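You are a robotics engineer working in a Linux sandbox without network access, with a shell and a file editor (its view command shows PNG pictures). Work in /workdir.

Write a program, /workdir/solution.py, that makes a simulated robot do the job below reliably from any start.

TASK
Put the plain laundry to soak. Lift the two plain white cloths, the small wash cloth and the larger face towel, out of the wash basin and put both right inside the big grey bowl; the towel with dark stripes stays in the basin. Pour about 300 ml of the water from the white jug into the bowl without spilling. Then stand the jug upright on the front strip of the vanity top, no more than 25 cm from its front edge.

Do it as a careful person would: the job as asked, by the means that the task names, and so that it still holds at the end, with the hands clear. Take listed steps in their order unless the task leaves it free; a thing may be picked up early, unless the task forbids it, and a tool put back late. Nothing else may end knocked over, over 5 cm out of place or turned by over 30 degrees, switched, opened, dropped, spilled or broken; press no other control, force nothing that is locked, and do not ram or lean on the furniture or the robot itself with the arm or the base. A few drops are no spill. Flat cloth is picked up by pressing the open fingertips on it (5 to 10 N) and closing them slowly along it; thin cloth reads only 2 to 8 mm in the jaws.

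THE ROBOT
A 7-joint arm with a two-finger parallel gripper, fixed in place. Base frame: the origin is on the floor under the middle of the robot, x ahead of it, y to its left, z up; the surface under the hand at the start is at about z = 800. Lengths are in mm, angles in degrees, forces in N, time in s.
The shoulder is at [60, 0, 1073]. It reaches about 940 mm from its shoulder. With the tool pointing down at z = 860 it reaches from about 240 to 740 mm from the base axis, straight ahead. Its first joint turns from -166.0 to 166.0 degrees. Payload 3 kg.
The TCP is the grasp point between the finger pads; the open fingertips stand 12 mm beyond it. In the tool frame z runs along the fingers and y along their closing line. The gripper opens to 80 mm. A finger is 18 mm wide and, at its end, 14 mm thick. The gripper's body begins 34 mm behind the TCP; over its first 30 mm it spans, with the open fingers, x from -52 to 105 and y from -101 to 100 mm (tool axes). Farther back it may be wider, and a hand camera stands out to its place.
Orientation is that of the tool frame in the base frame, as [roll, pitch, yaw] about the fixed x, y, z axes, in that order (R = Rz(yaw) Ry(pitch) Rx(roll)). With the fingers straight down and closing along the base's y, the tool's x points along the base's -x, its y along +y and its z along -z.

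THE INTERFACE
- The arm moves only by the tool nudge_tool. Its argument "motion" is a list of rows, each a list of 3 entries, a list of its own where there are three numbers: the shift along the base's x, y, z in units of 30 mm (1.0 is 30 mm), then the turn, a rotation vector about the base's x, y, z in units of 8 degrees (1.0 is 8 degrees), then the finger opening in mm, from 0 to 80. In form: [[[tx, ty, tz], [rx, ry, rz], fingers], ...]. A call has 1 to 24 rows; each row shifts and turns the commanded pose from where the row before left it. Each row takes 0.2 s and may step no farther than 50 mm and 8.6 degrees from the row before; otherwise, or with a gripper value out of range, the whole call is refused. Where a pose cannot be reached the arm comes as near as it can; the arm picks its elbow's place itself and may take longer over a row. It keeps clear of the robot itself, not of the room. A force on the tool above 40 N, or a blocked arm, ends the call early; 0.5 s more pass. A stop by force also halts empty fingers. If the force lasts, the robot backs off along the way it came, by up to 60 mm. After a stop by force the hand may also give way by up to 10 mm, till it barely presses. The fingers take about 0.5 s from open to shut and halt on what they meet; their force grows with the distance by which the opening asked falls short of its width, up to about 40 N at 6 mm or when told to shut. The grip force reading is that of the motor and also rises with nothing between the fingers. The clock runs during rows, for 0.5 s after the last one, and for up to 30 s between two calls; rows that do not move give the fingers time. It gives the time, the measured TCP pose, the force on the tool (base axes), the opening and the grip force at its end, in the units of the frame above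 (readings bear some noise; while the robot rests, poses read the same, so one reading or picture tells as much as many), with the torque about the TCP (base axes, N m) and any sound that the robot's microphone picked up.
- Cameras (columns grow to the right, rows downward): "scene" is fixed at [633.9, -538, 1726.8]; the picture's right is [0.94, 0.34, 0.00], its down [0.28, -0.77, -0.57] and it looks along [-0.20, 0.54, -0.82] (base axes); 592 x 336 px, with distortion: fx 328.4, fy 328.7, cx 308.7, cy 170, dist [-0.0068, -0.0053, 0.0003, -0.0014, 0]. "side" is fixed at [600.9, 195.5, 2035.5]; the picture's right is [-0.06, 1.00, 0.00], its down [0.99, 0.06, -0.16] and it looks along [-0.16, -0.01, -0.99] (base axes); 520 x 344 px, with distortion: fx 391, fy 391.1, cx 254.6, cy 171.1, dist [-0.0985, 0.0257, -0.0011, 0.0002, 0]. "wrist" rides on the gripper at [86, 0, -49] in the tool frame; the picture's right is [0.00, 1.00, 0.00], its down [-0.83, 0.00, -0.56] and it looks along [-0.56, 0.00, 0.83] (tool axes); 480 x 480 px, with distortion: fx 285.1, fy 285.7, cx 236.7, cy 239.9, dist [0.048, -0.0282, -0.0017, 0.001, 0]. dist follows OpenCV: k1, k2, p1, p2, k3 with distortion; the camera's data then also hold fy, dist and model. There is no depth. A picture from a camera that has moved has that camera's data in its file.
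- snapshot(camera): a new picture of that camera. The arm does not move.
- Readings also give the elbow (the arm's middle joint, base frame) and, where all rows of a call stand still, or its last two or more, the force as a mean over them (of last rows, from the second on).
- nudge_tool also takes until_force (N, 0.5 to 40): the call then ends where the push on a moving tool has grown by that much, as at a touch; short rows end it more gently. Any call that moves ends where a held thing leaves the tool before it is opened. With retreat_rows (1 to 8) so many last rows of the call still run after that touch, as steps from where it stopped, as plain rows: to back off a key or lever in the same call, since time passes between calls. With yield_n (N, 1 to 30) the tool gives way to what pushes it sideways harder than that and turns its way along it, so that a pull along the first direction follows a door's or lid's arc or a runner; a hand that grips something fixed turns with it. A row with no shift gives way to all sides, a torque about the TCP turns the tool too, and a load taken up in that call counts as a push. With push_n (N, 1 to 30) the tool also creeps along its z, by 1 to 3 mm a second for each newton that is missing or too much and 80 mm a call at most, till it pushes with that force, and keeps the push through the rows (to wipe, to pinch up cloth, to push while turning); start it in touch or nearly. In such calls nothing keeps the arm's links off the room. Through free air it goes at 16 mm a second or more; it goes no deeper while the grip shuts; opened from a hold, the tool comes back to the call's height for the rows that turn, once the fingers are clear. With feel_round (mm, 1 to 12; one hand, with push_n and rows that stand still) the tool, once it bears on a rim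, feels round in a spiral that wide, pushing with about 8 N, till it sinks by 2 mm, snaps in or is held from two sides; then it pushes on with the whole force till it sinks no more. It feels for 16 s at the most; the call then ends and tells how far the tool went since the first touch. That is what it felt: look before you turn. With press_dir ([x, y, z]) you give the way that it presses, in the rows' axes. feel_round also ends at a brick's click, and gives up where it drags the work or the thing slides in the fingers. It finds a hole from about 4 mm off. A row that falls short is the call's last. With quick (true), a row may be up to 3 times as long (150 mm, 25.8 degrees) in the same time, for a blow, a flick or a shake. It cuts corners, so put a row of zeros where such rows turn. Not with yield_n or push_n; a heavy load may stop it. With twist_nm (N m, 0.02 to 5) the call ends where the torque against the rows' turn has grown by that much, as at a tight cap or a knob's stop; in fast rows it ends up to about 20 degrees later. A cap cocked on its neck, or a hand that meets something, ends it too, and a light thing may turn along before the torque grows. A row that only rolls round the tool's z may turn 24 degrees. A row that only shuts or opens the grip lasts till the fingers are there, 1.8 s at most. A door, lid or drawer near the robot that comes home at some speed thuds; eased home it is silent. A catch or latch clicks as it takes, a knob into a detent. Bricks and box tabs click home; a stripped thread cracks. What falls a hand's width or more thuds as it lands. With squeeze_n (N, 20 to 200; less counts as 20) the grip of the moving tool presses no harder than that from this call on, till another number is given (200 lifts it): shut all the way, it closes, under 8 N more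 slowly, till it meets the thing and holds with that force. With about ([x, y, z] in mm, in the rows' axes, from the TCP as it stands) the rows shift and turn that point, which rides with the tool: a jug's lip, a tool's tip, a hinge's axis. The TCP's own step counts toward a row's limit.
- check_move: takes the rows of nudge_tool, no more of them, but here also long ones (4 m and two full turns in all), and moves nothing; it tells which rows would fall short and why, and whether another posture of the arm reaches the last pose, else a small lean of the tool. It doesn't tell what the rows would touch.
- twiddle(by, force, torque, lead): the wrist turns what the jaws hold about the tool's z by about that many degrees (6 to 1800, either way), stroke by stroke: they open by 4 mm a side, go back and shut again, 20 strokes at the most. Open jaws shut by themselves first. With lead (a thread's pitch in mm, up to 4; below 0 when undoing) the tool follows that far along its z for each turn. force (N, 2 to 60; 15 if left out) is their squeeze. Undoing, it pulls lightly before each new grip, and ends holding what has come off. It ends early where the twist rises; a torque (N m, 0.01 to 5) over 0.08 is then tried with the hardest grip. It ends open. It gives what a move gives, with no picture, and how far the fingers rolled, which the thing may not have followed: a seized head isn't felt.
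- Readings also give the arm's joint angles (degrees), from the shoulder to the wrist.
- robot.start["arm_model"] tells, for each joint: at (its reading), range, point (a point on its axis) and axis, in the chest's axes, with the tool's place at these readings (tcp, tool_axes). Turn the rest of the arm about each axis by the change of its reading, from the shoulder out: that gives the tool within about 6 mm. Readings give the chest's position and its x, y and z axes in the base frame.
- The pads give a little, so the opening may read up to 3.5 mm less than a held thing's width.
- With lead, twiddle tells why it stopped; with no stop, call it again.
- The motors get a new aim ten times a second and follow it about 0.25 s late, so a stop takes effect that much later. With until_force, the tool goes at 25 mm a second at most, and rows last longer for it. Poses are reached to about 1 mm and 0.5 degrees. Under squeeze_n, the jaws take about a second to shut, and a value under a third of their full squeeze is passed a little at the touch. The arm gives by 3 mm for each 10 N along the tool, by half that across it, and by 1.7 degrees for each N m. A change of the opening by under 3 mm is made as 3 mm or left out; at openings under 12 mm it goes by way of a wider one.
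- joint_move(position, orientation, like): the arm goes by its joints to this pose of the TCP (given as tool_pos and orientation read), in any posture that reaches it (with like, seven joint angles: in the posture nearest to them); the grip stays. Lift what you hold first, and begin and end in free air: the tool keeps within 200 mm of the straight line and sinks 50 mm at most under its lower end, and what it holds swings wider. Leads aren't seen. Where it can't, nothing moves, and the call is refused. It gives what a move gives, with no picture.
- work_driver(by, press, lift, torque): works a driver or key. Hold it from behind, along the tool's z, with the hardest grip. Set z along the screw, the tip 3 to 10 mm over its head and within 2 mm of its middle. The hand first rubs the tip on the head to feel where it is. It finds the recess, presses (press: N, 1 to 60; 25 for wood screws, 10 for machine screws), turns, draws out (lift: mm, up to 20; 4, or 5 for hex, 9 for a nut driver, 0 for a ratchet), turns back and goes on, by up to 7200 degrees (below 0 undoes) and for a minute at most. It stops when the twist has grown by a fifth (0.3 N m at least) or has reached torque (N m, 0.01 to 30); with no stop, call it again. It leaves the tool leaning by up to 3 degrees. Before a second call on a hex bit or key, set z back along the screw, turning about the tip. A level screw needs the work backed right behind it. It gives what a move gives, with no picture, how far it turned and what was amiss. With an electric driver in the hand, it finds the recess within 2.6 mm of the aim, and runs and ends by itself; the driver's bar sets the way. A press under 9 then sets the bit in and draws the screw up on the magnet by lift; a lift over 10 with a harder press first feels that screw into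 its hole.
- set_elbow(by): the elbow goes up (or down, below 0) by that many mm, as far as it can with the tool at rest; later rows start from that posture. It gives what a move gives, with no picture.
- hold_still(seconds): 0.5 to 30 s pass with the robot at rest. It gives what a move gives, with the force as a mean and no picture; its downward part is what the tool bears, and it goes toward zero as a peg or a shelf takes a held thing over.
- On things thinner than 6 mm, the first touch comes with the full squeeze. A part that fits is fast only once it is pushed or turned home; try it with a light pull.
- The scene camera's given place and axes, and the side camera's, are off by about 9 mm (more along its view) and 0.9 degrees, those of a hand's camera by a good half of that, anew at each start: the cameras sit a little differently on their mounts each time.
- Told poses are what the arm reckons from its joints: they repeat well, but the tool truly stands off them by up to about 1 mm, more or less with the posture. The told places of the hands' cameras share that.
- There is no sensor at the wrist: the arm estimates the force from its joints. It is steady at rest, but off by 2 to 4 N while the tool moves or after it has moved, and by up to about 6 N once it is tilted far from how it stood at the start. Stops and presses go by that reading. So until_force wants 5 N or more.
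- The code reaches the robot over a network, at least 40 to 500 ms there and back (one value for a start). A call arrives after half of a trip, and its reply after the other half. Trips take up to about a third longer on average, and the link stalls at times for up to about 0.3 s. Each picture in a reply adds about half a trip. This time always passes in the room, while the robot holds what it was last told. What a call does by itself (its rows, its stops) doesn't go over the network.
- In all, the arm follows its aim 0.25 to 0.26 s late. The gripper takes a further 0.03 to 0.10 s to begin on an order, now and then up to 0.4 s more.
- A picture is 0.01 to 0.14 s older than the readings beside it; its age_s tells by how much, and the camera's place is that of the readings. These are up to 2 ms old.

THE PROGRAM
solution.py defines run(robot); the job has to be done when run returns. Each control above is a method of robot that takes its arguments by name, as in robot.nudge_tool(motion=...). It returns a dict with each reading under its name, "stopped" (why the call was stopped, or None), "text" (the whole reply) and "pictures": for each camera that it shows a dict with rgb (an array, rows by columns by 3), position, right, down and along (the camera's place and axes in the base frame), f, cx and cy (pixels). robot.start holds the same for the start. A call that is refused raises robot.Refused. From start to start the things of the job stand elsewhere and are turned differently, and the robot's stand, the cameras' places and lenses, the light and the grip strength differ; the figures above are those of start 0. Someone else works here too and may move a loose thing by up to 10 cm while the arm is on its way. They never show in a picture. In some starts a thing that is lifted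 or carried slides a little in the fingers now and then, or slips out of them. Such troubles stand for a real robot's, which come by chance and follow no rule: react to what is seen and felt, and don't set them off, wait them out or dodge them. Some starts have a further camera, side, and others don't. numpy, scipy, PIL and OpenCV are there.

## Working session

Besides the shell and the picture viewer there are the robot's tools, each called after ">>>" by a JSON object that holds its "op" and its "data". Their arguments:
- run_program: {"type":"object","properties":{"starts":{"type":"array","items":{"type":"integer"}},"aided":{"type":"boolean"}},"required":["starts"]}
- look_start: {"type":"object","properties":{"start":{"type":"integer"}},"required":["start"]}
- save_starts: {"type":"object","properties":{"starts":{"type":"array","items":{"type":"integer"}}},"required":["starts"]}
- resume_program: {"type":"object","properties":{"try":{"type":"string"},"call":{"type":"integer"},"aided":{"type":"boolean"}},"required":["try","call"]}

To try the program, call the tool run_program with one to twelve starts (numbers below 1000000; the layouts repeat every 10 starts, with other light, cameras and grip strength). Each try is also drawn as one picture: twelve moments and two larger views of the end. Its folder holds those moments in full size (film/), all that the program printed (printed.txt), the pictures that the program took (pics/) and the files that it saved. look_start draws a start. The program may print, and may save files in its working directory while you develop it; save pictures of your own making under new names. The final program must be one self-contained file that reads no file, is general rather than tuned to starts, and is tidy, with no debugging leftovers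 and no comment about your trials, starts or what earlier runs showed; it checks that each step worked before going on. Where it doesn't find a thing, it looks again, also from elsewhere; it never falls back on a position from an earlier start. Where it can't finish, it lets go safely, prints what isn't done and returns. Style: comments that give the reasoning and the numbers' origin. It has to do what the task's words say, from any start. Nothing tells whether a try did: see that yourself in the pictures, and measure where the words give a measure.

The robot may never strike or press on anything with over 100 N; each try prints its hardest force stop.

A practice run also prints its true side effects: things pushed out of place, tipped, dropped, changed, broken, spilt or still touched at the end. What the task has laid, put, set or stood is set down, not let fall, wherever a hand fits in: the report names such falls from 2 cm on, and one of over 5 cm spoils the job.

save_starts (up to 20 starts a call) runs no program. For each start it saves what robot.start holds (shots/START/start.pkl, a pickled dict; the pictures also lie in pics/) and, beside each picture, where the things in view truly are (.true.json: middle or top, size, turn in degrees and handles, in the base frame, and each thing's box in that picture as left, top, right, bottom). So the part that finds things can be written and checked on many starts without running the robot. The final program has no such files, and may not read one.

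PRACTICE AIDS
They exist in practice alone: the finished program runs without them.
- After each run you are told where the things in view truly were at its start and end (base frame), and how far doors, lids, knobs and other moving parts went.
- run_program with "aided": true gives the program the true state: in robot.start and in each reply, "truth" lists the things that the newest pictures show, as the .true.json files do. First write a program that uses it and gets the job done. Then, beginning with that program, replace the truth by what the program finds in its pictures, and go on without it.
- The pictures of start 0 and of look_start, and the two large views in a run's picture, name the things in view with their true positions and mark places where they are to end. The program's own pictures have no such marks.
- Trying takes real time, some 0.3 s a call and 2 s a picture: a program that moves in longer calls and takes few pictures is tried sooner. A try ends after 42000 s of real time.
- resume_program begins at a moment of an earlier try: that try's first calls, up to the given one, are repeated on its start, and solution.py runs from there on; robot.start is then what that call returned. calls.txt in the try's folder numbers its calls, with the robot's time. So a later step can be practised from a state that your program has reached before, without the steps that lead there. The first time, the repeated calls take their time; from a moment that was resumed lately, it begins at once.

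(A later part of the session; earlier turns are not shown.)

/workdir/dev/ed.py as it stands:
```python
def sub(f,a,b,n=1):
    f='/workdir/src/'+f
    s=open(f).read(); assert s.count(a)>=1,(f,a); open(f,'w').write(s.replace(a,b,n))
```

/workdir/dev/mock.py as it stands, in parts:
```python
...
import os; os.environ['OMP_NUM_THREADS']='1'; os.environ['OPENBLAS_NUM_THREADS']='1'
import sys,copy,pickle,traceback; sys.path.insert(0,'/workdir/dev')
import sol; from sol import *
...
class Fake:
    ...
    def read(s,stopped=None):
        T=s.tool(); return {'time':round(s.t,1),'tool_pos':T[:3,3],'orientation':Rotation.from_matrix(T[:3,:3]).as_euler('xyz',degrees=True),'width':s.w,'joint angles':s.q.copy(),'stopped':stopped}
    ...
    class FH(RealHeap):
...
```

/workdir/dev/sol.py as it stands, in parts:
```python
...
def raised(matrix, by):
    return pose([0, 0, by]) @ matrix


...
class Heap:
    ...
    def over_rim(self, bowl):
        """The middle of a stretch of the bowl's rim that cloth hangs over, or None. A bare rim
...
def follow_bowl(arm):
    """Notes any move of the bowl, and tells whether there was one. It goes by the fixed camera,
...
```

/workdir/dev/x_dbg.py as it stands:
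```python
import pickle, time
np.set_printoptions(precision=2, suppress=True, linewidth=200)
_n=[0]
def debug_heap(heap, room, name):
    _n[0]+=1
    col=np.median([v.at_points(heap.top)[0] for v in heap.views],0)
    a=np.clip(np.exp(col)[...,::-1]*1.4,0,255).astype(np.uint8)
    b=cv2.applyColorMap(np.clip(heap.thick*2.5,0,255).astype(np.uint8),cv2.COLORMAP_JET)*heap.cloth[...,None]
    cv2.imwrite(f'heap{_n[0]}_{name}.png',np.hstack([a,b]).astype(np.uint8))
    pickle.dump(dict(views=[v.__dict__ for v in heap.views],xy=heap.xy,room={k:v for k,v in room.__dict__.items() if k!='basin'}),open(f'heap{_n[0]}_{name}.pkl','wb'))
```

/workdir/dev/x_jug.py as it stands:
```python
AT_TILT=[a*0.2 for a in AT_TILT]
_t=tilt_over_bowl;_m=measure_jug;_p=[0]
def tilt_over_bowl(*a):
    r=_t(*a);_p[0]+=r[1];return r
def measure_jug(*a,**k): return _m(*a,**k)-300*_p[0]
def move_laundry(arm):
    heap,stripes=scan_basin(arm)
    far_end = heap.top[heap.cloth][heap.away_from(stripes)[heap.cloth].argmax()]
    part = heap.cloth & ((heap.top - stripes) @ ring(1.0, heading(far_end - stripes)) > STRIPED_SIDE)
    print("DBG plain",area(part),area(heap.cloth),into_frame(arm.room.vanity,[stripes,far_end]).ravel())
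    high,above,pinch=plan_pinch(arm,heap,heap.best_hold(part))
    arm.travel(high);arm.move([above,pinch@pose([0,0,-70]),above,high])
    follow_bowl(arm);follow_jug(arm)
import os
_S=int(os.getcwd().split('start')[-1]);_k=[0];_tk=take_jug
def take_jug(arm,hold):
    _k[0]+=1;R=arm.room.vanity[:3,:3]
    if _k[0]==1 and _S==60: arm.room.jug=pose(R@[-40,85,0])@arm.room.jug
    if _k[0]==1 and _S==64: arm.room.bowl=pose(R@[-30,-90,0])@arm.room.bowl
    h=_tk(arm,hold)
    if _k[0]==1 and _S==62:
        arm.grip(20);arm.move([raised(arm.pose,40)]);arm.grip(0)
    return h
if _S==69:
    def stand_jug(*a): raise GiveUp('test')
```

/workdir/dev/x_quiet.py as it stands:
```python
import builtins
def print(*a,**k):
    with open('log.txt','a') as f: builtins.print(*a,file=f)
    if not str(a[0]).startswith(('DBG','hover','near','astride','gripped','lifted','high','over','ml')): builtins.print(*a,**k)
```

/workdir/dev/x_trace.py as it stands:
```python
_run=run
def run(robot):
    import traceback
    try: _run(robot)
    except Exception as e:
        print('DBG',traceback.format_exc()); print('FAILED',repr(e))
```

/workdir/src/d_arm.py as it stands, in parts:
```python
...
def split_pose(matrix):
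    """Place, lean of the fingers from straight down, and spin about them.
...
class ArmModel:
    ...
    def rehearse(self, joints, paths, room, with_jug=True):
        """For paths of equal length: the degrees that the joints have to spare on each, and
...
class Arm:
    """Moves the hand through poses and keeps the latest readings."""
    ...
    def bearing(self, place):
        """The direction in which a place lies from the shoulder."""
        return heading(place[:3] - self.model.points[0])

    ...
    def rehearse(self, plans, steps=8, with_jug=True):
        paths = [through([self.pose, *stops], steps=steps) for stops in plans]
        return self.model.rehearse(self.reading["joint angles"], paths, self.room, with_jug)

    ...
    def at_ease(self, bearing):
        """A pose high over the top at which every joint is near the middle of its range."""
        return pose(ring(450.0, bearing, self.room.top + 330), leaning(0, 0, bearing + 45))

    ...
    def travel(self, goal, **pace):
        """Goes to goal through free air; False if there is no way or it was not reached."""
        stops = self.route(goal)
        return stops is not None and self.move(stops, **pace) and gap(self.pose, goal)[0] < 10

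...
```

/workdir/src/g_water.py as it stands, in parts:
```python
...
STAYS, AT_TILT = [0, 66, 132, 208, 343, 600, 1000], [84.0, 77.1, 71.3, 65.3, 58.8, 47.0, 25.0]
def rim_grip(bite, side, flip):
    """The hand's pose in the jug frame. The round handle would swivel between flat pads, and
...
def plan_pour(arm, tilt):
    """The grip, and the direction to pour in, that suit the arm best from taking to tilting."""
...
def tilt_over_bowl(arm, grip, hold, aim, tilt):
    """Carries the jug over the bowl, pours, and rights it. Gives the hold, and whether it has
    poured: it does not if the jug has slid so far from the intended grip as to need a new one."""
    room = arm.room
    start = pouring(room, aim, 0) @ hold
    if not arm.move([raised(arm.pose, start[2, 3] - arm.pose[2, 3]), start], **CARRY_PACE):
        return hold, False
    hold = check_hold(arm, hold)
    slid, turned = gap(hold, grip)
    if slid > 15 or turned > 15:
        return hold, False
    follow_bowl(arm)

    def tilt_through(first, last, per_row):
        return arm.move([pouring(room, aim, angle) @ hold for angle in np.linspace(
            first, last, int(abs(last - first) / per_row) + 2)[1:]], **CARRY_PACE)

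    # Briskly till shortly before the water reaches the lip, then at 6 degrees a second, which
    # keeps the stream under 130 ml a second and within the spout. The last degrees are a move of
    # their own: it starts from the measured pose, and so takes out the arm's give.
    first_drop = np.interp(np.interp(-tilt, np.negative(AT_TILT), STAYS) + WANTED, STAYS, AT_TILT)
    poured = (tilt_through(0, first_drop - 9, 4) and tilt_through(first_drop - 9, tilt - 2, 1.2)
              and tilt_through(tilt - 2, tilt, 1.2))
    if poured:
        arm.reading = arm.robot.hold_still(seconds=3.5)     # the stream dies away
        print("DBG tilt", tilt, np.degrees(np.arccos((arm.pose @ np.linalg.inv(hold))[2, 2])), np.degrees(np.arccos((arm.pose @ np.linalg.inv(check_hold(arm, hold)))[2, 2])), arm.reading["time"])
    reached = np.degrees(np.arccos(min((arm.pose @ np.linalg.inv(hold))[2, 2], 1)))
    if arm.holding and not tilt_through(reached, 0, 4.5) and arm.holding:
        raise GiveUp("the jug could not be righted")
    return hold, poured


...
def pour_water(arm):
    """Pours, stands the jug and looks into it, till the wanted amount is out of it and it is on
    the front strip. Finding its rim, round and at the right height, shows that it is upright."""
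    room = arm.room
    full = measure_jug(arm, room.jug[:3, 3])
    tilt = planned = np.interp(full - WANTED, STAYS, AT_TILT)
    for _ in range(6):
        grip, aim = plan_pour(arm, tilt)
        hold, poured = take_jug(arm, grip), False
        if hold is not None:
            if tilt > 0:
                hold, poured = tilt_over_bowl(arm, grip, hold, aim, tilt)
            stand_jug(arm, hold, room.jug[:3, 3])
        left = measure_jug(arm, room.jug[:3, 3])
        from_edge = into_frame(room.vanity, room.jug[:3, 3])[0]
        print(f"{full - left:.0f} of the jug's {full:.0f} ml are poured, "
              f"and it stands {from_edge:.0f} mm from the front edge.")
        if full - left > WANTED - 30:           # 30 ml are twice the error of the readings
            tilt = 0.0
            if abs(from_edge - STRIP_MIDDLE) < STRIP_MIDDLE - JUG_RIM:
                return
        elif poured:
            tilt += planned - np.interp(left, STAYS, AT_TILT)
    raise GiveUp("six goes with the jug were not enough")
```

>>> {"op": "run_program", "data": {"starts": [60,62,64,69]}}

```text
start 60: the program ran to its end; ended at 26 s after 17 calls; force stops 0; side effects: none; picture: runs/016_start60/film.png
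truly, at the start (base frame, mm): small wash cloth middle [757.0, 257.0, 720.0], its own corners [[728.0, 151.0, 763.0], [799.0, 206.0, 727.0], [744.0, 366.0, 699.0], [779.0, 371.0, 698.0]], 26% lying open; soaking bowl middle [438.0, -58.0, 879.0], turned -89.0 degrees; white face towel middle [745.0, 305.0, 727.0], its own corners [[851.0, 358.0, 761.0], [753.0, 374.0, 710.0], [608.0, 283.0, 724.0], [623.0, 344.0, 716.0]], 21% lying open; white jug middle [416.0, 364.0, 877.0], turned -131.0 degrees; front strip of the vanity top top [383.0, 191.0, 804.0], turned -89.0 degrees; patterned pull-over jacket middle [840.0, 222.0, 1396.0], its own corners (two of the hem, then the upper outer ends) [[830.0, 452.0, 1069.0], [829.0, -18.0, 1069.0], [828.0, -34.0, 1645.0], [863.0, 470.0, 1640.0]], the middle of its top edge [847.0, 221.0, 1771.0], 12% lying open
truly, at the end (base frame, mm): small wash cloth middle [757.0, 257.0, 720.0], its own corners [[728.0, 151.0, 763.0], [799.0, 206.0, 727.0], [744.0, 366.0, 699.0], [779.0, 371.0, 698.0]], 26% lying open; soaking bowl middle [438.0, -58.0, 879.0], turned -89.0 degrees; white face towel middle [745.0, 305.0, 727.0], its own corners [[851.0, 358.0, 761.0], [753.0, 374.0, 710.0], [608.0, 283.0, 724.0], [623.0, 344.0, 716.0]], 21% lying open; white jug middle [416.0, 364.0, 877.0], turned -131.0 degrees; front strip of the vanity top top [383.0, 191.0, 804.0], turned -89.0 degrees; striped hand towel middle [702.0, 430.0, 711.0], its own corners [[822.0, 433.0, 721.0], [806.0, 387.0, 710.0], [790.0, 502.0, 715.0], [706.0, 486.0, 725.0]], 18% lying open; dryer cord middle [714.0, 741.0, 1120.0]
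FAILED TypeError("scan_basin() missing 1 required positional argument: 'swing'")

start 62: the program ran to its end; ended at 48 s after 30 calls; force stops 0; side effects: none; picture: runs/016_start62/film.png
truly, at the start (base frame, mm): small wash cloth middle [852.0, 84.0, 715.0], its own corners [[814.0, -19.0, 758.0], [890.0, 29.0, 722.0], [849.0, 194.0, 694.0], [884.0, 195.0, 693.0]], 26% lying open; soaking bowl middle [507.0, -203.0, 874.0], turned -94.0 degrees; white face towel middle [845.0, 133.0, 722.0], its own corners [[955.0, 176.0, 756.0], [859.0, 201.0, 705.0], [707.0, 122.0, 719.0], [726.0, 182.0, 711.0]], 21% lying open; white jug middle [527.0, 242.0, 872.0], turned 90.0 degrees; front strip of the vanity top top [475.0, 50.0, 799.0], turned -94.0 degrees; dryer plug middle [710.0, 623.0, 1251.0], turned -4.0 degrees
truly, at the end (base frame, mm): small wash cloth middle [852.0, 84.0, 715.0], its own corners [[814.0, -19.0, 758.0], [890.0, 29.0, 722.0], [849.0, 194.0, 694.0], [884.0, 195.0, 693.0]], 26% lying open; soaking bowl middle [507.0, -203.0, 874.0], turned -94.0 degrees; white face towel middle [845.0, 133.0, 722.0], its own corners [[955.0, 176.0, 756.0], [859.0, 201.0, 705.0], [707.0, 122.0, 719.0], [726.0, 182.0, 711.0]], 21% lying open; white jug middle [527.0, 242.0, 872.0], turned 90.0 degrees; front strip of the vanity top top [475.0, 50.0, 799.0], turned -94.0 degrees; striped hand towel middle [812.0, 261.0, 706.0], its own corners [[932.0, 253.0, 716.0], [913.0, 209.0, 705.0], [907.0, 325.0, 710.0], [821.0, 316.0, 720.0]], 18% lying open
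FAILED TypeError("scan_basin() missing 1 required positional argument: 'swing'")

start 64: the program ran to its end; ended at 25 s after 18 calls; force stops 0; side effects: none; picture: runs/016_start64/film.png
truly, at the start (base frame, mm): small wash cloth middle [781.0, 55.0, 719.0], its own corners [[742.0, -47.0, 762.0], [818.0, 0.0, 727.0], [779.0, 165.0, 699.0], [814.0, 166.0, 697.0]], 26% lying open; soaking bowl middle [433.0, -228.0, 879.0], turned -95.0 degrees; white face towel middle [774.0, 104.0, 726.0], its own corners [[885.0, 146.0, 761.0], [789.0, 172.0, 710.0], [636.0, 94.0, 723.0], [656.0, 154.0, 715.0]], 21% lying open; white jug middle [392.0, 117.0, 876.0], turned -6.0 degrees; front strip of the vanity top top [403.0, 25.0, 804.0], turned -95.0 degrees
truly, at the end (base frame, mm): small wash cloth middle [781.0, 55.0, 719.0], its own corners [[742.0, -47.0, 762.0], [818.0, 0.0, 727.0], [779.0, 165.0, 699.0], [814.0, 166.0, 697.0]], 26% lying open; soaking bowl middle [433.0, -228.0, 879.0], turned -95.0 degrees; white face towel middle [774.0, 104.0, 726.0], its own corners [[885.0, 146.0, 761.0], [789.0, 172.0, 710.0], [636.0, 94.0, 723.0], [656.0, 154.0, 715.0]], 21% lying open; white jug middle [392.0, 117.0, 876.0], turned -6.0 degrees; front strip of the vanity top top [403.0, 25.0, 804.0], turned -95.0 degrees
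FAILED TypeError("scan_basin() missing 1 required positional argument: 'swing'")

start 69: the program ran to its end; ended at 35 s after 18 calls; force stops 0; side effects: none; picture: runs/016_start69/film.png
truly, at the start (base frame, mm): small wash cloth middle [539.0, 564.0, 725.0], its own corners [[583.0, 464.0, 768.0], [604.0, 551.0, 732.0], [461.0, 641.0, 704.0], [485.0, 667.0, 703.0]], 26% lying open; soaking bowl middle [489.0, 118.0, 884.0], turned -50.0 degrees; white face towel middle [500.0, 595.0, 731.0], its own corners [[549.0, 702.0, 766.0], [463.0, 653.0, 715.0], [408.0, 491.0, 728.0], [381.0, 548.0, 720.0]], 21% lying open; white jug middle [190.0, 361.0, 882.0], turned 121.0 degrees; front strip of the vanity top top [290.0, 278.0, 809.0], turned -50.0 degrees; dryer plug middle [64.0, 854.0, 1261.0], turned 40.0 degrees; hair dryer middle [196.0, 901.0, 1210.0], turned -50.0 degrees; dryer cord middle [202.0, 914.0, 1125.0]
truly, at the end (base frame, mm): small wash cloth middle [539.0, 564.0, 725.0], its own corners [[583.0, 464.0, 768.0], [604.0, 551.0, 732.0], [461.0, 641.0, 704.0], [485.0, 667.0, 703.0]], 26% lying open; soaking bowl middle [489.0, 118.0, 884.0], turned -50.0 degrees; white face towel middle [500.0, 595.0, 731.0], its own corners [[549.0, 702.0, 766.0], [463.0, 653.0, 715.0], [408.0, 491.0, 728.0], [381.0, 548.0, 720.0]], 21% lying open; white jug middle [190.0, 361.0, 882.0], turned 121.0 degrees; front strip of the vanity top top [290.0, 278.0, 809.0], turned -50.0 degrees
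FAILED TypeError("scan_basin() missing 1 required positional argument: 'swing'")
```

```bash
cd /workdir; python - <<'EOF'
s=open('dev/x_jug.py').read()
a=s.index('def move_laundry');b=s.index('import os')
open('dev/x_jug.py','w').write(s[:a]+'def move_laundry(arm): pass\n'+s[b:])
EOF
cat src/*.py dev/x_dbg.py dev/x_quiet.py dev/x_jug.py dev/x_trace.py > solution.py
```

```text
(no output)
```

>>> {"op": "run_program", "data": {"starts": [60,62,64,69]}}

```text
start 60: the program ran to its end; ended at 102 s after 58 calls; force stops 0; side effects: none; picture: runs/017_start60/film.png
truly, at the start (base frame, mm): small wash cloth middle [757.0, 257.0, 720.0], its own corners [[728.0, 151.0, 763.0], [799.0, 206.0, 727.0], [744.0, 366.0, 699.0], [779.0, 371.0, 698.0]], 26% lying open; soaking bowl middle [438.0, -58.0, 879.0], turned -89.0 degrees; white face towel middle [745.0, 305.0, 727.0], its own corners [[851.0, 358.0, 761.0], [753.0, 374.0, 710.0], [608.0, 283.0, 724.0], [623.0, 344.0, 716.0]], 21% lying open; white jug middle [416.0, 364.0, 877.0], turned -131.0 degrees; front strip of the vanity top top [383.0, 191.0, 804.0], turned -89.0 degrees; patterned pull-over jacket middle [840.0, 222.0, 1396.0], its own corners (two of the hem, then the upper outer ends) [[830.0, 452.0, 1069.0], [829.0, -18.0, 1069.0], [828.0, -34.0, 1645.0], [863.0, 470.0, 1640.0]], the middle of its top edge [847.0, 221.0, 1771.0], 12% lying open
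truly, at the end (base frame, mm): small wash cloth middle [757.0, 257.0, 720.0], its own corners [[728.0, 151.0, 763.0], [799.0, 206.0, 727.0], [744.0, 366.0, 699.0], [779.0, 371.0, 698.0]], 26% lying open; soaking bowl middle [438.0, -58.0, 879.0], turned -89.0 degrees; white face towel middle [745.0, 305.0, 727.0], its own corners [[851.0, 358.0, 761.0], [753.0, 374.0, 710.0], [608.0, 283.0, 724.0], [623.0, 344.0, 716.0]], 21% lying open; white jug middle [361.0, 362.0, 877.0], turned -129.0 degrees
The plain cloths are in the bowl, and the striped towel is still in the basin.
4 of the jug's 407 ml are poured, and it stands 180 mm from the front edge.
298 of the jug's 407 ml are poured, and it stands 124 mm from the front edge.

start 62: the program ran to its end; ended at 111 s after 68 calls; force stops 0; side effects: none; picture: runs/017_start62/film.png
truly, at the start (base frame, mm): small wash cloth middle [852.0, 84.0, 715.0], its own corners [[814.0, -19.0, 758.0], [890.0, 29.0, 722.0], [849.0, 194.0, 694.0], [884.0, 195.0, 693.0]], 26% lying open; soaking bowl middle [507.0, -203.0, 874.0], turned -94.0 degrees; white face towel middle [845.0, 133.0, 722.0], its own corners [[955.0, 176.0, 756.0], [859.0, 201.0, 705.0], [707.0, 122.0, 719.0], [726.0, 182.0, 711.0]], 21% lying open; white jug middle [527.0, 242.0, 872.0], turned 90.0 degrees; front strip of the vanity top top [475.0, 50.0, 799.0], turned -94.0 degrees; dryer plug middle [710.0, 623.0, 1251.0], turned -4.0 degrees
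truly, at the end (base frame, mm): small wash cloth middle [852.0, 84.0, 715.0], its own corners [[814.0, -19.0, 758.0], [890.0, 29.0, 722.0], [849.0, 194.0, 694.0], [884.0, 195.0, 693.0]], 26% lying open; soaking bowl middle [507.0, -203.0, 874.0], turned -94.0 degrees; white face towel middle [845.0, 133.0, 722.0], its own corners [[955.0, 176.0, 756.0], [859.0, 201.0, 705.0], [707.0, 122.0, 719.0], [726.0, 182.0, 711.0]], 21% lying open; white jug middle [524.0, 247.0, 872.0], turned 88.0 degrees; front strip of the vanity top top [475.0, 50.0, 799.0], turned -94.0 degrees
The plain cloths are in the bowl, and the striped towel is still in the basin.
296 of the jug's 409 ml are poured, and it stands 167 mm from the front edge.

start 64: the program ran to its end; ended at 87 s after 53 calls; force stops 0; side effects: none; picture: runs/017_start64/film.png
truly, at the start (base frame, mm): small wash cloth middle [781.0, 55.0, 719.0], its own corners [[742.0, -47.0, 762.0], [818.0, 0.0, 727.0], [779.0, 165.0, 699.0], [814.0, 166.0, 697.0]], 26% lying open; soaking bowl middle [433.0, -228.0, 879.0], turned -95.0 degrees; white face towel middle [774.0, 104.0, 726.0], its own corners [[885.0, 146.0, 761.0], [789.0, 172.0, 710.0], [636.0, 94.0, 723.0], [656.0, 154.0, 715.0]], 21% lying open; white jug middle [392.0, 117.0, 876.0], turned -6.0 degrees; front strip of the vanity top top [403.0, 25.0, 804.0], turned -95.0 degrees
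truly, at the end (base frame, mm): small wash cloth middle [781.0, 55.0, 719.0], its own corners [[742.0, -47.0, 762.0], [818.0, 0.0, 727.0], [779.0, 165.0, 699.0], [814.0, 166.0, 697.0]], 26% lying open; soaking bowl middle [433.0, -228.0, 879.0], turned -95.0 degrees; white face towel middle [774.0, 104.0, 726.0], its own corners [[885.0, 146.0, 761.0], [789.0, 172.0, 710.0], [636.0, 94.0, 723.0], [656.0, 154.0, 715.0]], 21% lying open; white jug middle [426.0, 113.0, 876.0], turned -5.0 degrees; front strip of the vanity top top [403.0, 25.0, 804.0], turned -95.0 degrees
The plain cloths are in the bowl, and the striped towel is still in the basin.
292 of the jug's 397 ml are poured, and it stands 127 mm from the front edge.

start 69: the program ran to its end; ended at 94 s after 45 calls; force stops 0; side effects: none; picture: runs/017_start69/film.png
truly, at the start (base frame, mm): small wash cloth middle [539.0, 564.0, 725.0], its own corners [[583.0, 464.0, 768.0], [604.0, 551.0, 732.0], [461.0, 641.0, 704.0], [485.0, 667.0, 703.0]], 26% lying open; soaking bowl middle [489.0, 118.0, 884.0], turned -50.0 degrees; white face towel middle [500.0, 595.0, 731.0], its own corners [[549.0, 702.0, 766.0], [463.0, 653.0, 715.0], [408.0, 491.0, 728.0], [381.0, 548.0, 720.0]], 21% lying open; white jug middle [190.0, 361.0, 882.0], turned 121.0 degrees; front strip of the vanity top top [290.0, 278.0, 809.0], turned -50.0 degrees; dryer plug middle [64.0, 854.0, 1261.0], turned 40.0 degrees; hair dryer middle [196.0, 901.0, 1210.0], turned -50.0 degrees; dryer cord middle [202.0, 914.0, 1125.0]
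truly, at the end (base frame, mm): small wash cloth middle [539.0, 564.0, 725.0], its own corners [[583.0, 464.0, 768.0], [604.0, 551.0, 732.0], [461.0, 641.0, 704.0], [485.0, 667.0, 703.0]], 26% lying open; soaking bowl middle [489.0, 118.0, 884.0], turned -50.0 degrees; white face towel middle [500.0, 595.0, 731.0], its own corners [[549.0, 702.0, 766.0], [463.0, 653.0, 715.0], [408.0, 491.0, 728.0], [381.0, 548.0, 720.0]], 21% lying open; white jug middle [190.0, 362.0, 882.0], turned 120.0 degrees; front strip of the vanity top top [290.0, 278.0, 809.0], turned -50.0 degrees; dryer plug middle [64.0, 854.0, 1261.0], turned 40.0 degrees
The plain cloths are in the bowl, and the striped towel is still in the basin.
Not done or not confirmed: 300 ml poured, the jug on the front strip. Reason: test.
```

```bash
cd /workdir; python - <<'EOF'
import sys; sys.path.insert(0,'/workdir/dev')
from ed import sub
sub('g_water.py','''    if slid > 15 or turned > 15:''','''    if not arm.holding or slid > 15 or turned > 15:''')
sub('g_water.py','''    return hold, poured
''','''    return hold, poured and arm.holding
''')
sub('g_water.py','''        elif poured:
            tilt += planned - np.interp(left, STAYS, AT_TILT)
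''','''        elif poured:                            # top up, by 70 ml at a time at the most
            tilt += min(planned - np.interp(left, STAYS, AT_TILT), 6.0)
''')
sub('g_water.py','''        grip, aim = plan_pour(arm, tilt)
''','''        follow_bowl(arm)
        grip, aim = plan_pour(arm, tilt)
''')
EOF
cat dev/mock.py
```

```text
"kinematic dry run: perception is replaced by the truth"
import os; os.environ['OMP_NUM_THREADS']='1'; os.environ['OPENBLAS_NUM_THREADS']='1'
import sys,copy,pickle,traceback; sys.path.insert(0,'/workdir/dev')
import sol; from sol import *
cv2.setNumThreads(1)
D=pickle.load(open('/workdir/runs/006_start0/basin.pkl','rb'))
_r=Room(); [setattr(_r,k,D[k]) for k in('top','bowl','jug','vanity')]
sol.print=lambda *a,**k:None
RealHeap=sol.Heap
H0=RealHeap([View(p,D['mount'],True) for p in D['pics'][5:]],_r,grid(BASIN_MIDDLE,BASIN_HALF+40,CELL),110)
STARTS=[pickle.load(open(f'/workdir/shots/{s}/start.pkl','rb')) for s in range(10)]
class Fake:
    class Refused(Exception): pass
    def __init__(s,seed):
        g=s.g=np.random.default_rng(seed); s.start=STARTS[seed%10]; s.m=ArmModel(s.start)
        s.q=np.array(s.start['joint angles'],float); s.cmd=pose(s.start['tool_pos'],turn('xyz',s.start['orientation'])); s.t=0; s.w=80.
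        yaw=g.uniform(-52,52); sh=np.array([g.uniform(-295,-185),g.uniform(-400,-150),g.uniform(263,283)])
        w=s.world=Room(); w.vanity=pose(s.m.points[0],turn('z',yaw))@pose(-sh); w.top=w.vanity[2,3]
        w.bowl=w.vanity@pose([178,-443,0],turn('z',90))
        if seed%4==3: w.bowl=w.vanity@pose([178+g.uniform(-30,40),-443+g.uniform(-90,60),0],turn('z',90+g.uniform(-20,20)))
        while True:
            j=[g.uniform(55,236),g.uniform(-170,120),0]; w.jug=w.vanity@pose(j,turn('z',g.uniform(-180,180)))
            if outside_bowl(w.bowl,w.jug[:3,3])>100: break
        s.desc='yaw %.0f sh %s jug %s %.0f'%(yaw,sh.round(),np.round(j),heading(w.jug[:,0])-yaw)
        s.held=None; s.cloths=0; s.ml=400; s.worst=99; s.spare=99; s.notes=[]; s.calls=0
    def read(s,stopped=None):
        T=s.tool(); return {'time':round(s.t,1),'tool_pos':T[:3,3],'orientation':Rotation.from_matrix(T[:3,:3]).as_euler('xyz',degrees=True),'width':s.w,'joint angles':s.q.copy(),'stopped':stopped}
    def tool(s): return s.m.moves(s.q[None])[0,6]@s.m.tool
    def hold_still(s,seconds): s.t+=seconds; return s.read()
    def joint_move(s,position,orientation,like):
        s.cmd=pose(position,turn('xyz',orientation)); q=np.array(like,float)[None]
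        for _ in range(40): q,miss=s.m.step(q,s.cmd[None])
        s.q=q[0]; s.t+=3; return s.read()
    def nudge_tool(s,motion,**k):
        assert 1<=len(motion)<=24; s.calls+=1
        for d,r,f in motion:
            assert np.linalg.norm(d)*30<=50 and np.linalg.norm(r)*8<=8.6,(d,r)
            s.cmd=pose(s.cmd[:3,3]+np.array(d)*30,Rotation.from_rotvec(np.array(r)*8,degrees=True).as_matrix()@s.cmd[:3,:3]); q=s.q[None]
            for _ in range(4): q,miss=s.m.step(q,s.cmd[None]); q=np.clip(q,s.m.range[:,0],s.m.range[:,1])
            s.q=q[0]; s.t+=0.2
            sp=np.minimum(s.q-s.m.range[:,0],s.m.range[:,1]-s.q)
            if sp.min()<s.spare: s.spare=sp.min(); s.sj=(sp.argmin()+1,round(s.t))
            if miss[0]>0.02: s.cmd=s.tool(); s.notes.append('short@%.0f'%s.t); return s.read('short')
            balls=s.m.carried(s.m.moves(q)[:,s.m.carriers],s.m.balls)
            gp=(s.world.distance(balls,not isinstance(s.held,np.ndarray))-s.m.radii).min()
            if gp<s.worst: s.worst=gp; s.wt=s.t
            if isinstance(s.held,np.ndarray):
                s.world.jug=s.tool()@np.linalg.inv(s.held); s.ml=min(s.ml,np.interp(-np.degrees(np.arccos(min(s.world.jug[2,2],1))),np.negative(AT_TILT),STAYS))
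            if f==0 and s.held is None:
                s.held=np.linalg.inv(s.world.jug)@s.tool() if flat_distance(s.tool(),s.world.jug)<70 else 'cloth'; s.w=4.6
            elif f>0:
                if isinstance(s.held,str): s.cloths+=1
                elif s.held is not None: s.world.jug[2,3]=s.world.top
                s.held=None; s.w=f
        s.t+=0.8; return s.read()
    def snapshot(s,camera):
        s.t+=0.3; C=s.tool()@pose(CAMERA_PLACE,turn('y',-CAMERA_LEAN)@turn('z',90))
        return {'pictures':{camera:dict(rgb=np.zeros((8,8,3),np.uint8),position=C[:3,3],right=C[:3,0],down=C[:3,1],along=C[:3,2],f=285,cx=240,cy=240)}}
def one(seed):
    R=Fake(seed); w=R.world; out=[]
    sol.print=lambda *a,**k: out.append(' '.join(map(str,a)))
    sol.debug_heap=lambda *a:None
    sol.match_bowl=lambda v,m,r:(0.8,pose([*w.bowl[:2,3],m[2]],w.bowl[:3,:3]))
    sol.match_jug=lambda v,m,*a,**k:(0.8-abs(m[2]-w.top)/1000,np.r_[w.jug[:2,3],m[2]])
    sol.match_front_edge=lambda v,b:(900,w.vanity@pose([0,into_frame(w.vanity,b[:3,3])[1],b[2,3]-w.top]))
    sol.match_basin=lambda v,e:(0.6,raised(w.vanity,e[2,3]-w.top))
    sol.fit_rim=lambda v,f,y,m,fr:(w.jug.copy(),np.ones(6)*1e-6,0.6)
    sol.jug_heading=lambda v,f:(0.7,heading(w.jug[:,0]))
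    lv=np.arange(3,140,.1); sol.water_line=lambda v,j:np.interp(R.ml,[jug_volume(l) for l in lv],lv)
    sol.fit_hold=lambda v,hand,hold:(np.linalg.inv(w.jug)@R.tool(),0.8)
    class FH(RealHeap):
        def __init__(s,views,room,xy,highest):
            s.views,s.frame,s.xy=views,room.vanity,xy; bare=into_base(room.vanity,at_height(xy,vanity_height(xy))); x,y=xy[...,0],xy[...,1]
            if xy.shape==H0.xy.shape:
                th=H0.thick*(basin_radius(xy)<0.93)*(x>340)
                if R.cloths>=1: th=th*(y>-40)*(np.hypot(x-482,y-39)<135)
                if R.cloths==1: th=np.maximum(th,27*np.exp(-((x-500)/30)**2)*(abs(y+140)<100))
            else: th=80*np.exp(-(np.linalg.norm((bare-w.bowl[:3,3])[...,:2],axis=-1)/55)**2)*(R.cloths>0)
            s.cloth=th>10; s.thick=th*s.cloth; s.top=at_height(bare[...,:2],room.ground(bare)+s.thick)
        def stripes(s): return into_base(s.frame,[482,39,-76]) if s.xy.shape==H0.xy.shape else None
    sol.Heap=FH
    look=Arm.look
    def lk(self,*a,**k):
        v=look(self,*a,**k)
        if v is None: R.notes.append('nolook%s@%.0f'%(np.round([a[1],*a[3:]]).astype(int).tolist(),R.t))
        return v
    Arm.look=lk
    try: sol.run(R); err=' / '.join(o for o in out if not o.startswith('DBG'))
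    except Exception as e: err=traceback.format_exc()[-500:]
    Arm.look=look
    ok=R.cloths==2 and abs(R.ml-100)<10 and R.held is None and R.worst>4 and 'Not done' not in err and 'Traceback' not in err and 'Error' not in err
    return ok,seed,R.desc,'t %.0f gap %.0f@%.0f spare %.0f %s'%(R.t,R.worst,R.wt,R.spare,tuple(map(int,R.sj))),R.notes,err if not ok else '',out,R.t,R.spare
if __name__=='__main__':
    import multiprocessing as mp
    a,b=int(sys.argv[1]),int(sys.argv[2])
    with mp.Pool() as p: res=p.map(one,range(a,b),1)
    if b-a==1: print('\n'.join(res[0][6]))
    for r in [r for r in res if not r[0] or r[4] or b-a==1][:14]: print(*r[:4],r[4][:4],r[5])
    print(sum(r[0] for r in res),'of',len(res),'mean t',np.mean([r[7] for r in res]),'spare<1:',sum(r[8]<1 for r in res))
```

```bash
cd /workdir; cat src/*.py dev/x_dbg.py > dev/sol.py; python - <<'EOF'
s=open('dev/mock.py').read()
s=s.replace("    sol.Heap=FH\n","        def over_rim(s,b): return None\n    sol.Heap=FH\n")
s=s.replace("if R.cloths==1: th=np.maximum(th,27*np.exp(-((x-500)/30)**2)*(abs(y+140)<100))","if R.cloths==1: th=np.maximum(th,27*np.exp(-((x-505)/35)**2)*(abs(y+140)<100) if seed%2 else 55*np.exp(-(np.hypot(x-468,y+147)/50)**2))")
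open('dev/mock.py','w').write(s)
EOF
time python dev/mock.py 0 120
```

```text
True 0 yaw 14 sh [-265. -390.  263.] jug [202.  95.   0.] 38 t 199 gap 10@149 spare 20 (2, 44) ['nolook[430, 12]@6'] 
True 43 yaw 16 sh [-290. -395.  280.] jug [103. -48.   0.] -18 t 240 gap 10@191 spare 18 (2, 58) ['nolook[460, 28, 0]@34', 'nolook[460, 28, 0]@39', 'nolook[460, 28, 0]@83', 'nolook[460, 28, 0]@89'] 
False 76 yaw 32 sh [-187. -229.  277.] jug [ 69. -80.   0.] 22 t 156 gap 14@84 spare 2 (4, 10) [] The plain cloths are in the bowl, and the striped towel is still in the basin. / Not done or not confirmed: 300 ml poured, the jug on the front strip. Reason: the arm finds no free way to take the jug and tilt it over the bowl.
True 80 yaw 25 sh [-293. -391.  275.] jug [ 161. -105.    0.] 50 t 261 gap 10@56 spare 18 (2, 84) ['nolook[460, 28, 0]@33', 'nolook[460, 28, 0]@39', 'nolook[460, 28, 0]@110', 'nolook[460, 28, 0]@115'] 
119 of 120 mean t 209.8258333333319 spare<1: 0
real	8m46.149s
user	16m29.567s
sys	0m0.271s
```

```bash
cd /workdir/dev; cat > s9.py <<'EOF'
from mock import *
R=Fake(76);room=R.world;arm=Arm(R,room);arm.travel(arm.at_ease(arm.bearing(room.jug[:,3])))
print(np.linalg.norm((room.jug[:3,3]-arm.model.points[0])[:2]))
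for side,flip in product((1,-1),(1,-1)):
    grip=rim_grip(24,side,flip)
    for n in(1,2,3):
        s,g=arm.rehearse([[raised(room.jug, by) @ grip for by in (130, 0, 178)[:n]]],with_jug=False);print(s.round(),g[:,7:].min().round(),end=' | ')
    print(side,flip,round(split_pose(room.jug@grip)[6]-arm.bearing(room.jug[:,3])))
EOF
python s9.py
```

```text
295.96126491294075
[3.] 159.0 | [-10.] 85.0 | [-10.] 85.0 | 1 1 -76
[2.] 151.0 | [-11.] 56.0 | [-11.] 56.0 | 1 -1 104
[5.] 197.0 | [-6.] 133.0 | [-6.] 133.0 | -1 1 -120
[3.] 174.0 | [-10.] 97.0 | [-10.] 97.0 | -1 -1 60
```

```bash
cd /workdir; cat > dev/build.sh <<'EOF'
cd /workdir
cat src/*.py | grep -v -E '^\s*(print\("DBG|debug_heap\()' > solution.py
awk 'length>100{print FILENAME": "FNR": "length}' solution.py
python -m pyflakes solution.py 2>/dev/null
python - <<'PY'
import ast,re
s=open('solution.py').read();t=ast.parse(s)
names=[n.name for n in ast.walk(t) if isinstance(n,(ast.FunctionDef,ast.ClassDef))]+re.findall(r'\b[A-Z][A-Z_]{2,}\b',s)
print('used once:',sorted({n for n in names if len(re.findall(r'\b'+n+r'\b',s))<2}))
import solution
print(len(s.splitlines()),'lines', re.findall(r'(?i).*\b(?:dbg|debug|trial|tries|tried|start \d|was seen|earlier)\b.*',s))
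PY
EOF
bash dev/build.sh; sed -n '/^# Step 2/,/^# Step 3/p' solution.py
```

```text
used once: ['INTER_CUBIC', 'INTER_NEAREST', 'TM_CCORR']
1457 lines ['            with suppress(self.robot.Refused):      # then it is tried again at the next look', '    # From 10 mm over the rim on, a touch can only mean that the jug is not where it was seen.']
# Step 2: laundry
# ------------------------------------------------------------------------------------------

CARRY_HEIGHT = 440.0    # a towel held near its middle hangs 200 mm; the bowl is 150 high
CLOTH_OPENING = 70.0
CLOTH_BITE = 28.0       # the TCP goes this far into a heap: deep enough for its top piece only
STRIPED_SIDE = 100.0    # the crumpled striped towel reaches no farther to the side of its stripes,
STRIPED_END = 210.0     # and no farther than this along its length
PILE_HEIGHTS = 55.0, 85.0   # to which one cloth, and two, pile up under the fingers
SWINGS = 0, 18, -18     # a second look is taken from a side, where gloss and shadows differ


def scan(arm, middle, half, highest, distance, yaw, slant):
    """The heap round a place in the vanity frame, from four views set in a diamond."""
    target = into_base(arm.room.vanity, middle)
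    for swing in SWINGS:
        views = [arm.look(target + ring(ahead, yaw + swing), distance, yaw + swing, slant, sideways)
                 for ahead, sideways in ((-75, 0), (0, 13), (60, 0), (0, -13))]
        if all(views):
            return Heap(views, arm.room, grid(middle[:2], half, CELL), highest)
    raise GiveUp("the hand camera could not get a view of the laundry")


def scan_basin(arm, swing):
    """The heap in the basin and the place of the stripes on it."""
    for further in SWINGS:
        heap = scan(arm, [*BASIN_MIDDLE, -80], BASIN_HALF + 40, 110, 460,
                    heading(arm.room.vanity[:, 0]) + swing + further, 28)
        stripes = heap.stripes()
        if stripes is not None:
            return heap, stripes
    raise GiveUp("the striped towel is not to be seen in the basin")


def scan_way(arm, swing):
    """What lies between basin and bowl, seen from the basin's side, in under the bowl's rim."""
    bowl = into_frame(arm.room.vanity, arm.room.bowl[:3, 3])[:2]
    middle = at_height((bowl + BASIN_MIDDLE) / 2, 0.0)
    yaw = arm.bearing(into_base(arm.room.vanity, middle)) + np.copysign(80, bowl[1])
    return scan(arm, middle, 210, 100, 400, yaw + swing, 15)


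def scan_bowl(arm, swing):
    """The heap in the bowl. Aiming 60 mm beyond its middle keeps it out from behind the fingers."""
    bearing = arm.bearing(arm.room.bowl[:, 3]) + swing
    target = arm.room.bowl[:3, 3] + ring(60.0, bearing, 40.0)
    return scan(arm, into_frame(arm.room.vanity, target), 260, 200, 500, bearing, 14)


def plan_pinch(arm, heap, spot):
    """Poses high up, above the spot, and in the cloth; None if out of reach. The fingers should
    close across a ridge and get well into it, but never astride the bowl's rim; the hand leans
    where reach or a wall call for that."""
    room, bearing = arm.room, arm.bearing(spot)
    high = spot + ring(120.0, heading(room.bowl[:3, 3] - spot))
    high[2] = room.top + CARRY_HEIGHT
    # Held up this high, the hand cannot point straight down beyond 560 mm from the shoulder.
    stretch = max(np.linalg.norm((high - arm.model.points[0])[:2]) - 530, 0) / 5
    tips = np.array([[x, side * (CLOTH_OPENING / 2 + y), FINGERTIP]
                     for side, x, y in product((-1, 1), (-9, 9), (0, 14))])
    leans = [(0, 0), (0, 36), *product((0, 40, -40), (12, 24)), (90, 12), (-90, 12), (180, 20)]
    plans, costs = [], []
    for (side, lean), spin in product(leans, range(-90, 181, 15)):
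        axes = leaning(bearing + side, lean, bearing + spin)
        ends = spot + tips @ axes.T
        ground = room.ground(ends)
        if room.ground(spot) - ground.min() > BOWL_HEIGHT / 2:
            continue
        # Thin cloth is pressed against the ground: the way down ends by force, 3 mm before this.
        bite = min(CLOTH_BITE, (ends[:, 2] - ground).min() / -axes[2, 2] + 3)
        if bite < -FINGERTIP - 10:      # a fingertip would bear on something beside the cloth
            continue
        pinch = pose(spot + bite * axes[:, 2], axes)
        plans.append([pose(high, leaning(arm.bearing(high), stretch, bearing + spin)),
                      pinch @ pose([0, 0, -120]), pinch])
        ridge = spot[2] - heap.top[heap.cells(ends)][:, 2].mean()
        costs.append(0.25 * lean + abs(spin - 30) / 30 - 2 * bite - ridge)
    if not plans:
        return None
    rated = arm.rate(plans, costs)
    if rated.min() > arm.rate(plans, costs, with_jug=False).min() + 12:
        move_jug_aside(arm, spot)
        rated = arm.rate(plans, costs)
    return plans[rated.argmin()] if np.isfinite(rated.min()) else None


def lay_cloth(arm, height):
    """Lowers the hanging cloth into the bowl's middle till the TCP is that high over its bottom,
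    and lets go. False if the cloth was lost on the way."""
    for _ in range(3):
        low = arm.room.bowl[:3, 3] + [0, 0, height]
        spins = arm.bearing(low) + np.arange(-90, 181, 15)
        plans = [[raised(p, arm.room.top + CARRY_HEIGHT - low[2]), p]
                 for p in (pose(low, leaning(0, 0, spin)) for spin in spins)]
        over, down = plans[arm.choose(plans, abs(spins - split_pose(arm.pose)[6]) / 10,
                                      "lay the cloth down")]
        arrived = arm.move([over], mm=32)
        if not arm.holding:
            return False
        if arrived and not follow_bowl(arm):
            break
    else:
        raise GiveUp("the way of the cloth was blocked")
    if arm.move([raised(down, 25)], mm=28):
        arm.move([down], until_force=10)
    if arm.holding and gap(arm.pose, down)[0] > 45:
        raise GiveUp("the cloth could not be lowered")
    arm.grip(CLOTH_OPENING)
    arm.opening = 80.0
    arm.move([raised(down, arm.room.top + 260 - down[2, 3])], mm=28)
    return True


def carry_cloth(arm, heap, spot, height):
    """Takes the cloth at spot into the bowl. False if it was missed or slipped on the way."""
    plan = plan_pinch(arm, heap, spot)
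    if plan is None:
        return False
    high, above, pinch = plan
    arm.opening = CLOTH_OPENING
    if not arm.travel(high):
        raise GiveUp("there is no free way to the cloth")
    if arm.move([above, pinch @ pose([0, 0, -22])], mm=32):
        arm.move([pinch], until_force=7)
        arm.grip(0)
        arm.way_back = [high, above, pinch]
    arm.move([above, high] if arm.holding else [above], mm=28)
    if arm.holding:
        arm.reading = arm.robot.hold_still(seconds=1.0)     # the wet cloth drips into the basin
        if lay_cloth(arm, height):
            return True
    arm.grip(80)
    return False


def move_laundry(arm):
    """Carries plain cloth till none is seen in the basin, on the way, or over the bowl's rim.
    Counting trips would not do, as one pinch may take both cloths."""
    room = arm.room
    heap, stripes = scan_basin(arm, 0)
    # The plain cloths lie on the side where the heap reaches farthest from the stripes.
    far_end = heap.top[heap.cloth][heap.away_from(stripes)[heap.cloth].argmax()]
    plain_side = ring(1.0, heading(far_end - stripes))

    def plain_hold(heap):
        beyond = (((heap.top - stripes) @ plain_side > STRIPED_SIDE)
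                  | (heap.away_from(stripes) > STRIPED_END))
        return heap.best_hold(beyond & (outside_bowl(room.bowl, heap.top) > 15))

    pile, misses, swing = PILE_HEIGHTS[0], 0, 0
    for _ in range(8):
        spot = plain_hold(heap)
        if spot is None:
            find_bowl(arm)
            heap = scan_way(arm, swing)
            spot = plain_hold(heap)
        if spot is None:
            heap = scan_bowl(arm, swing)
            spot = heap.over_rim(room.bowl)
            soaking = heap.cloth & (outside_bowl(room.bowl, heap.top) < 0)
            if spot is None and soaking.any():
                return
        if spot is not None and carry_cloth(arm, heap, spot, pile):
            pile = PILE_HEIGHTS[1]
        else:
            misses += 1
            swing = SWINGS[misses % len(SWINGS)]
        follow_jug(arm)
        heap, stripes = scan_basin(arm, swing)
    raise GiveUp("the plain cloths could not all be got into the bowl")


# ------------------------------------------------------------------------------------------
# Step 3: water
```

```bash
cd /workdir && bash dev/build.sh && wc -l solution.py && md5sum solution.py && ls runs | tail -30
```

```text
used once: ['INTER_CUBIC', 'INTER_NEAREST', 'TM_CCORR']
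1457 lines ['            with suppress(self.robot.Refused):      # then it is tried again at the next look', '    # From 10 mm over the rim on, a touch can only mean that the jug is not where it was seen.']
1457 solution.py
f651f6eb037949271c5404767845ea4c  solution.py
012_start37
012_start38
012_start39
013_start40
013_start42
013_start44
013_start46
013_start48
013_start49
014_start23
014_start25
014_start40
014_start41
014_start44
014_start47
014_start48
014_start49
015_start25
015_start40
015_start48
015_start52
015_start56
016_start60
016_start62
016_start64
016_start69
017_start60
017_start62
017_start64
017_start69
```

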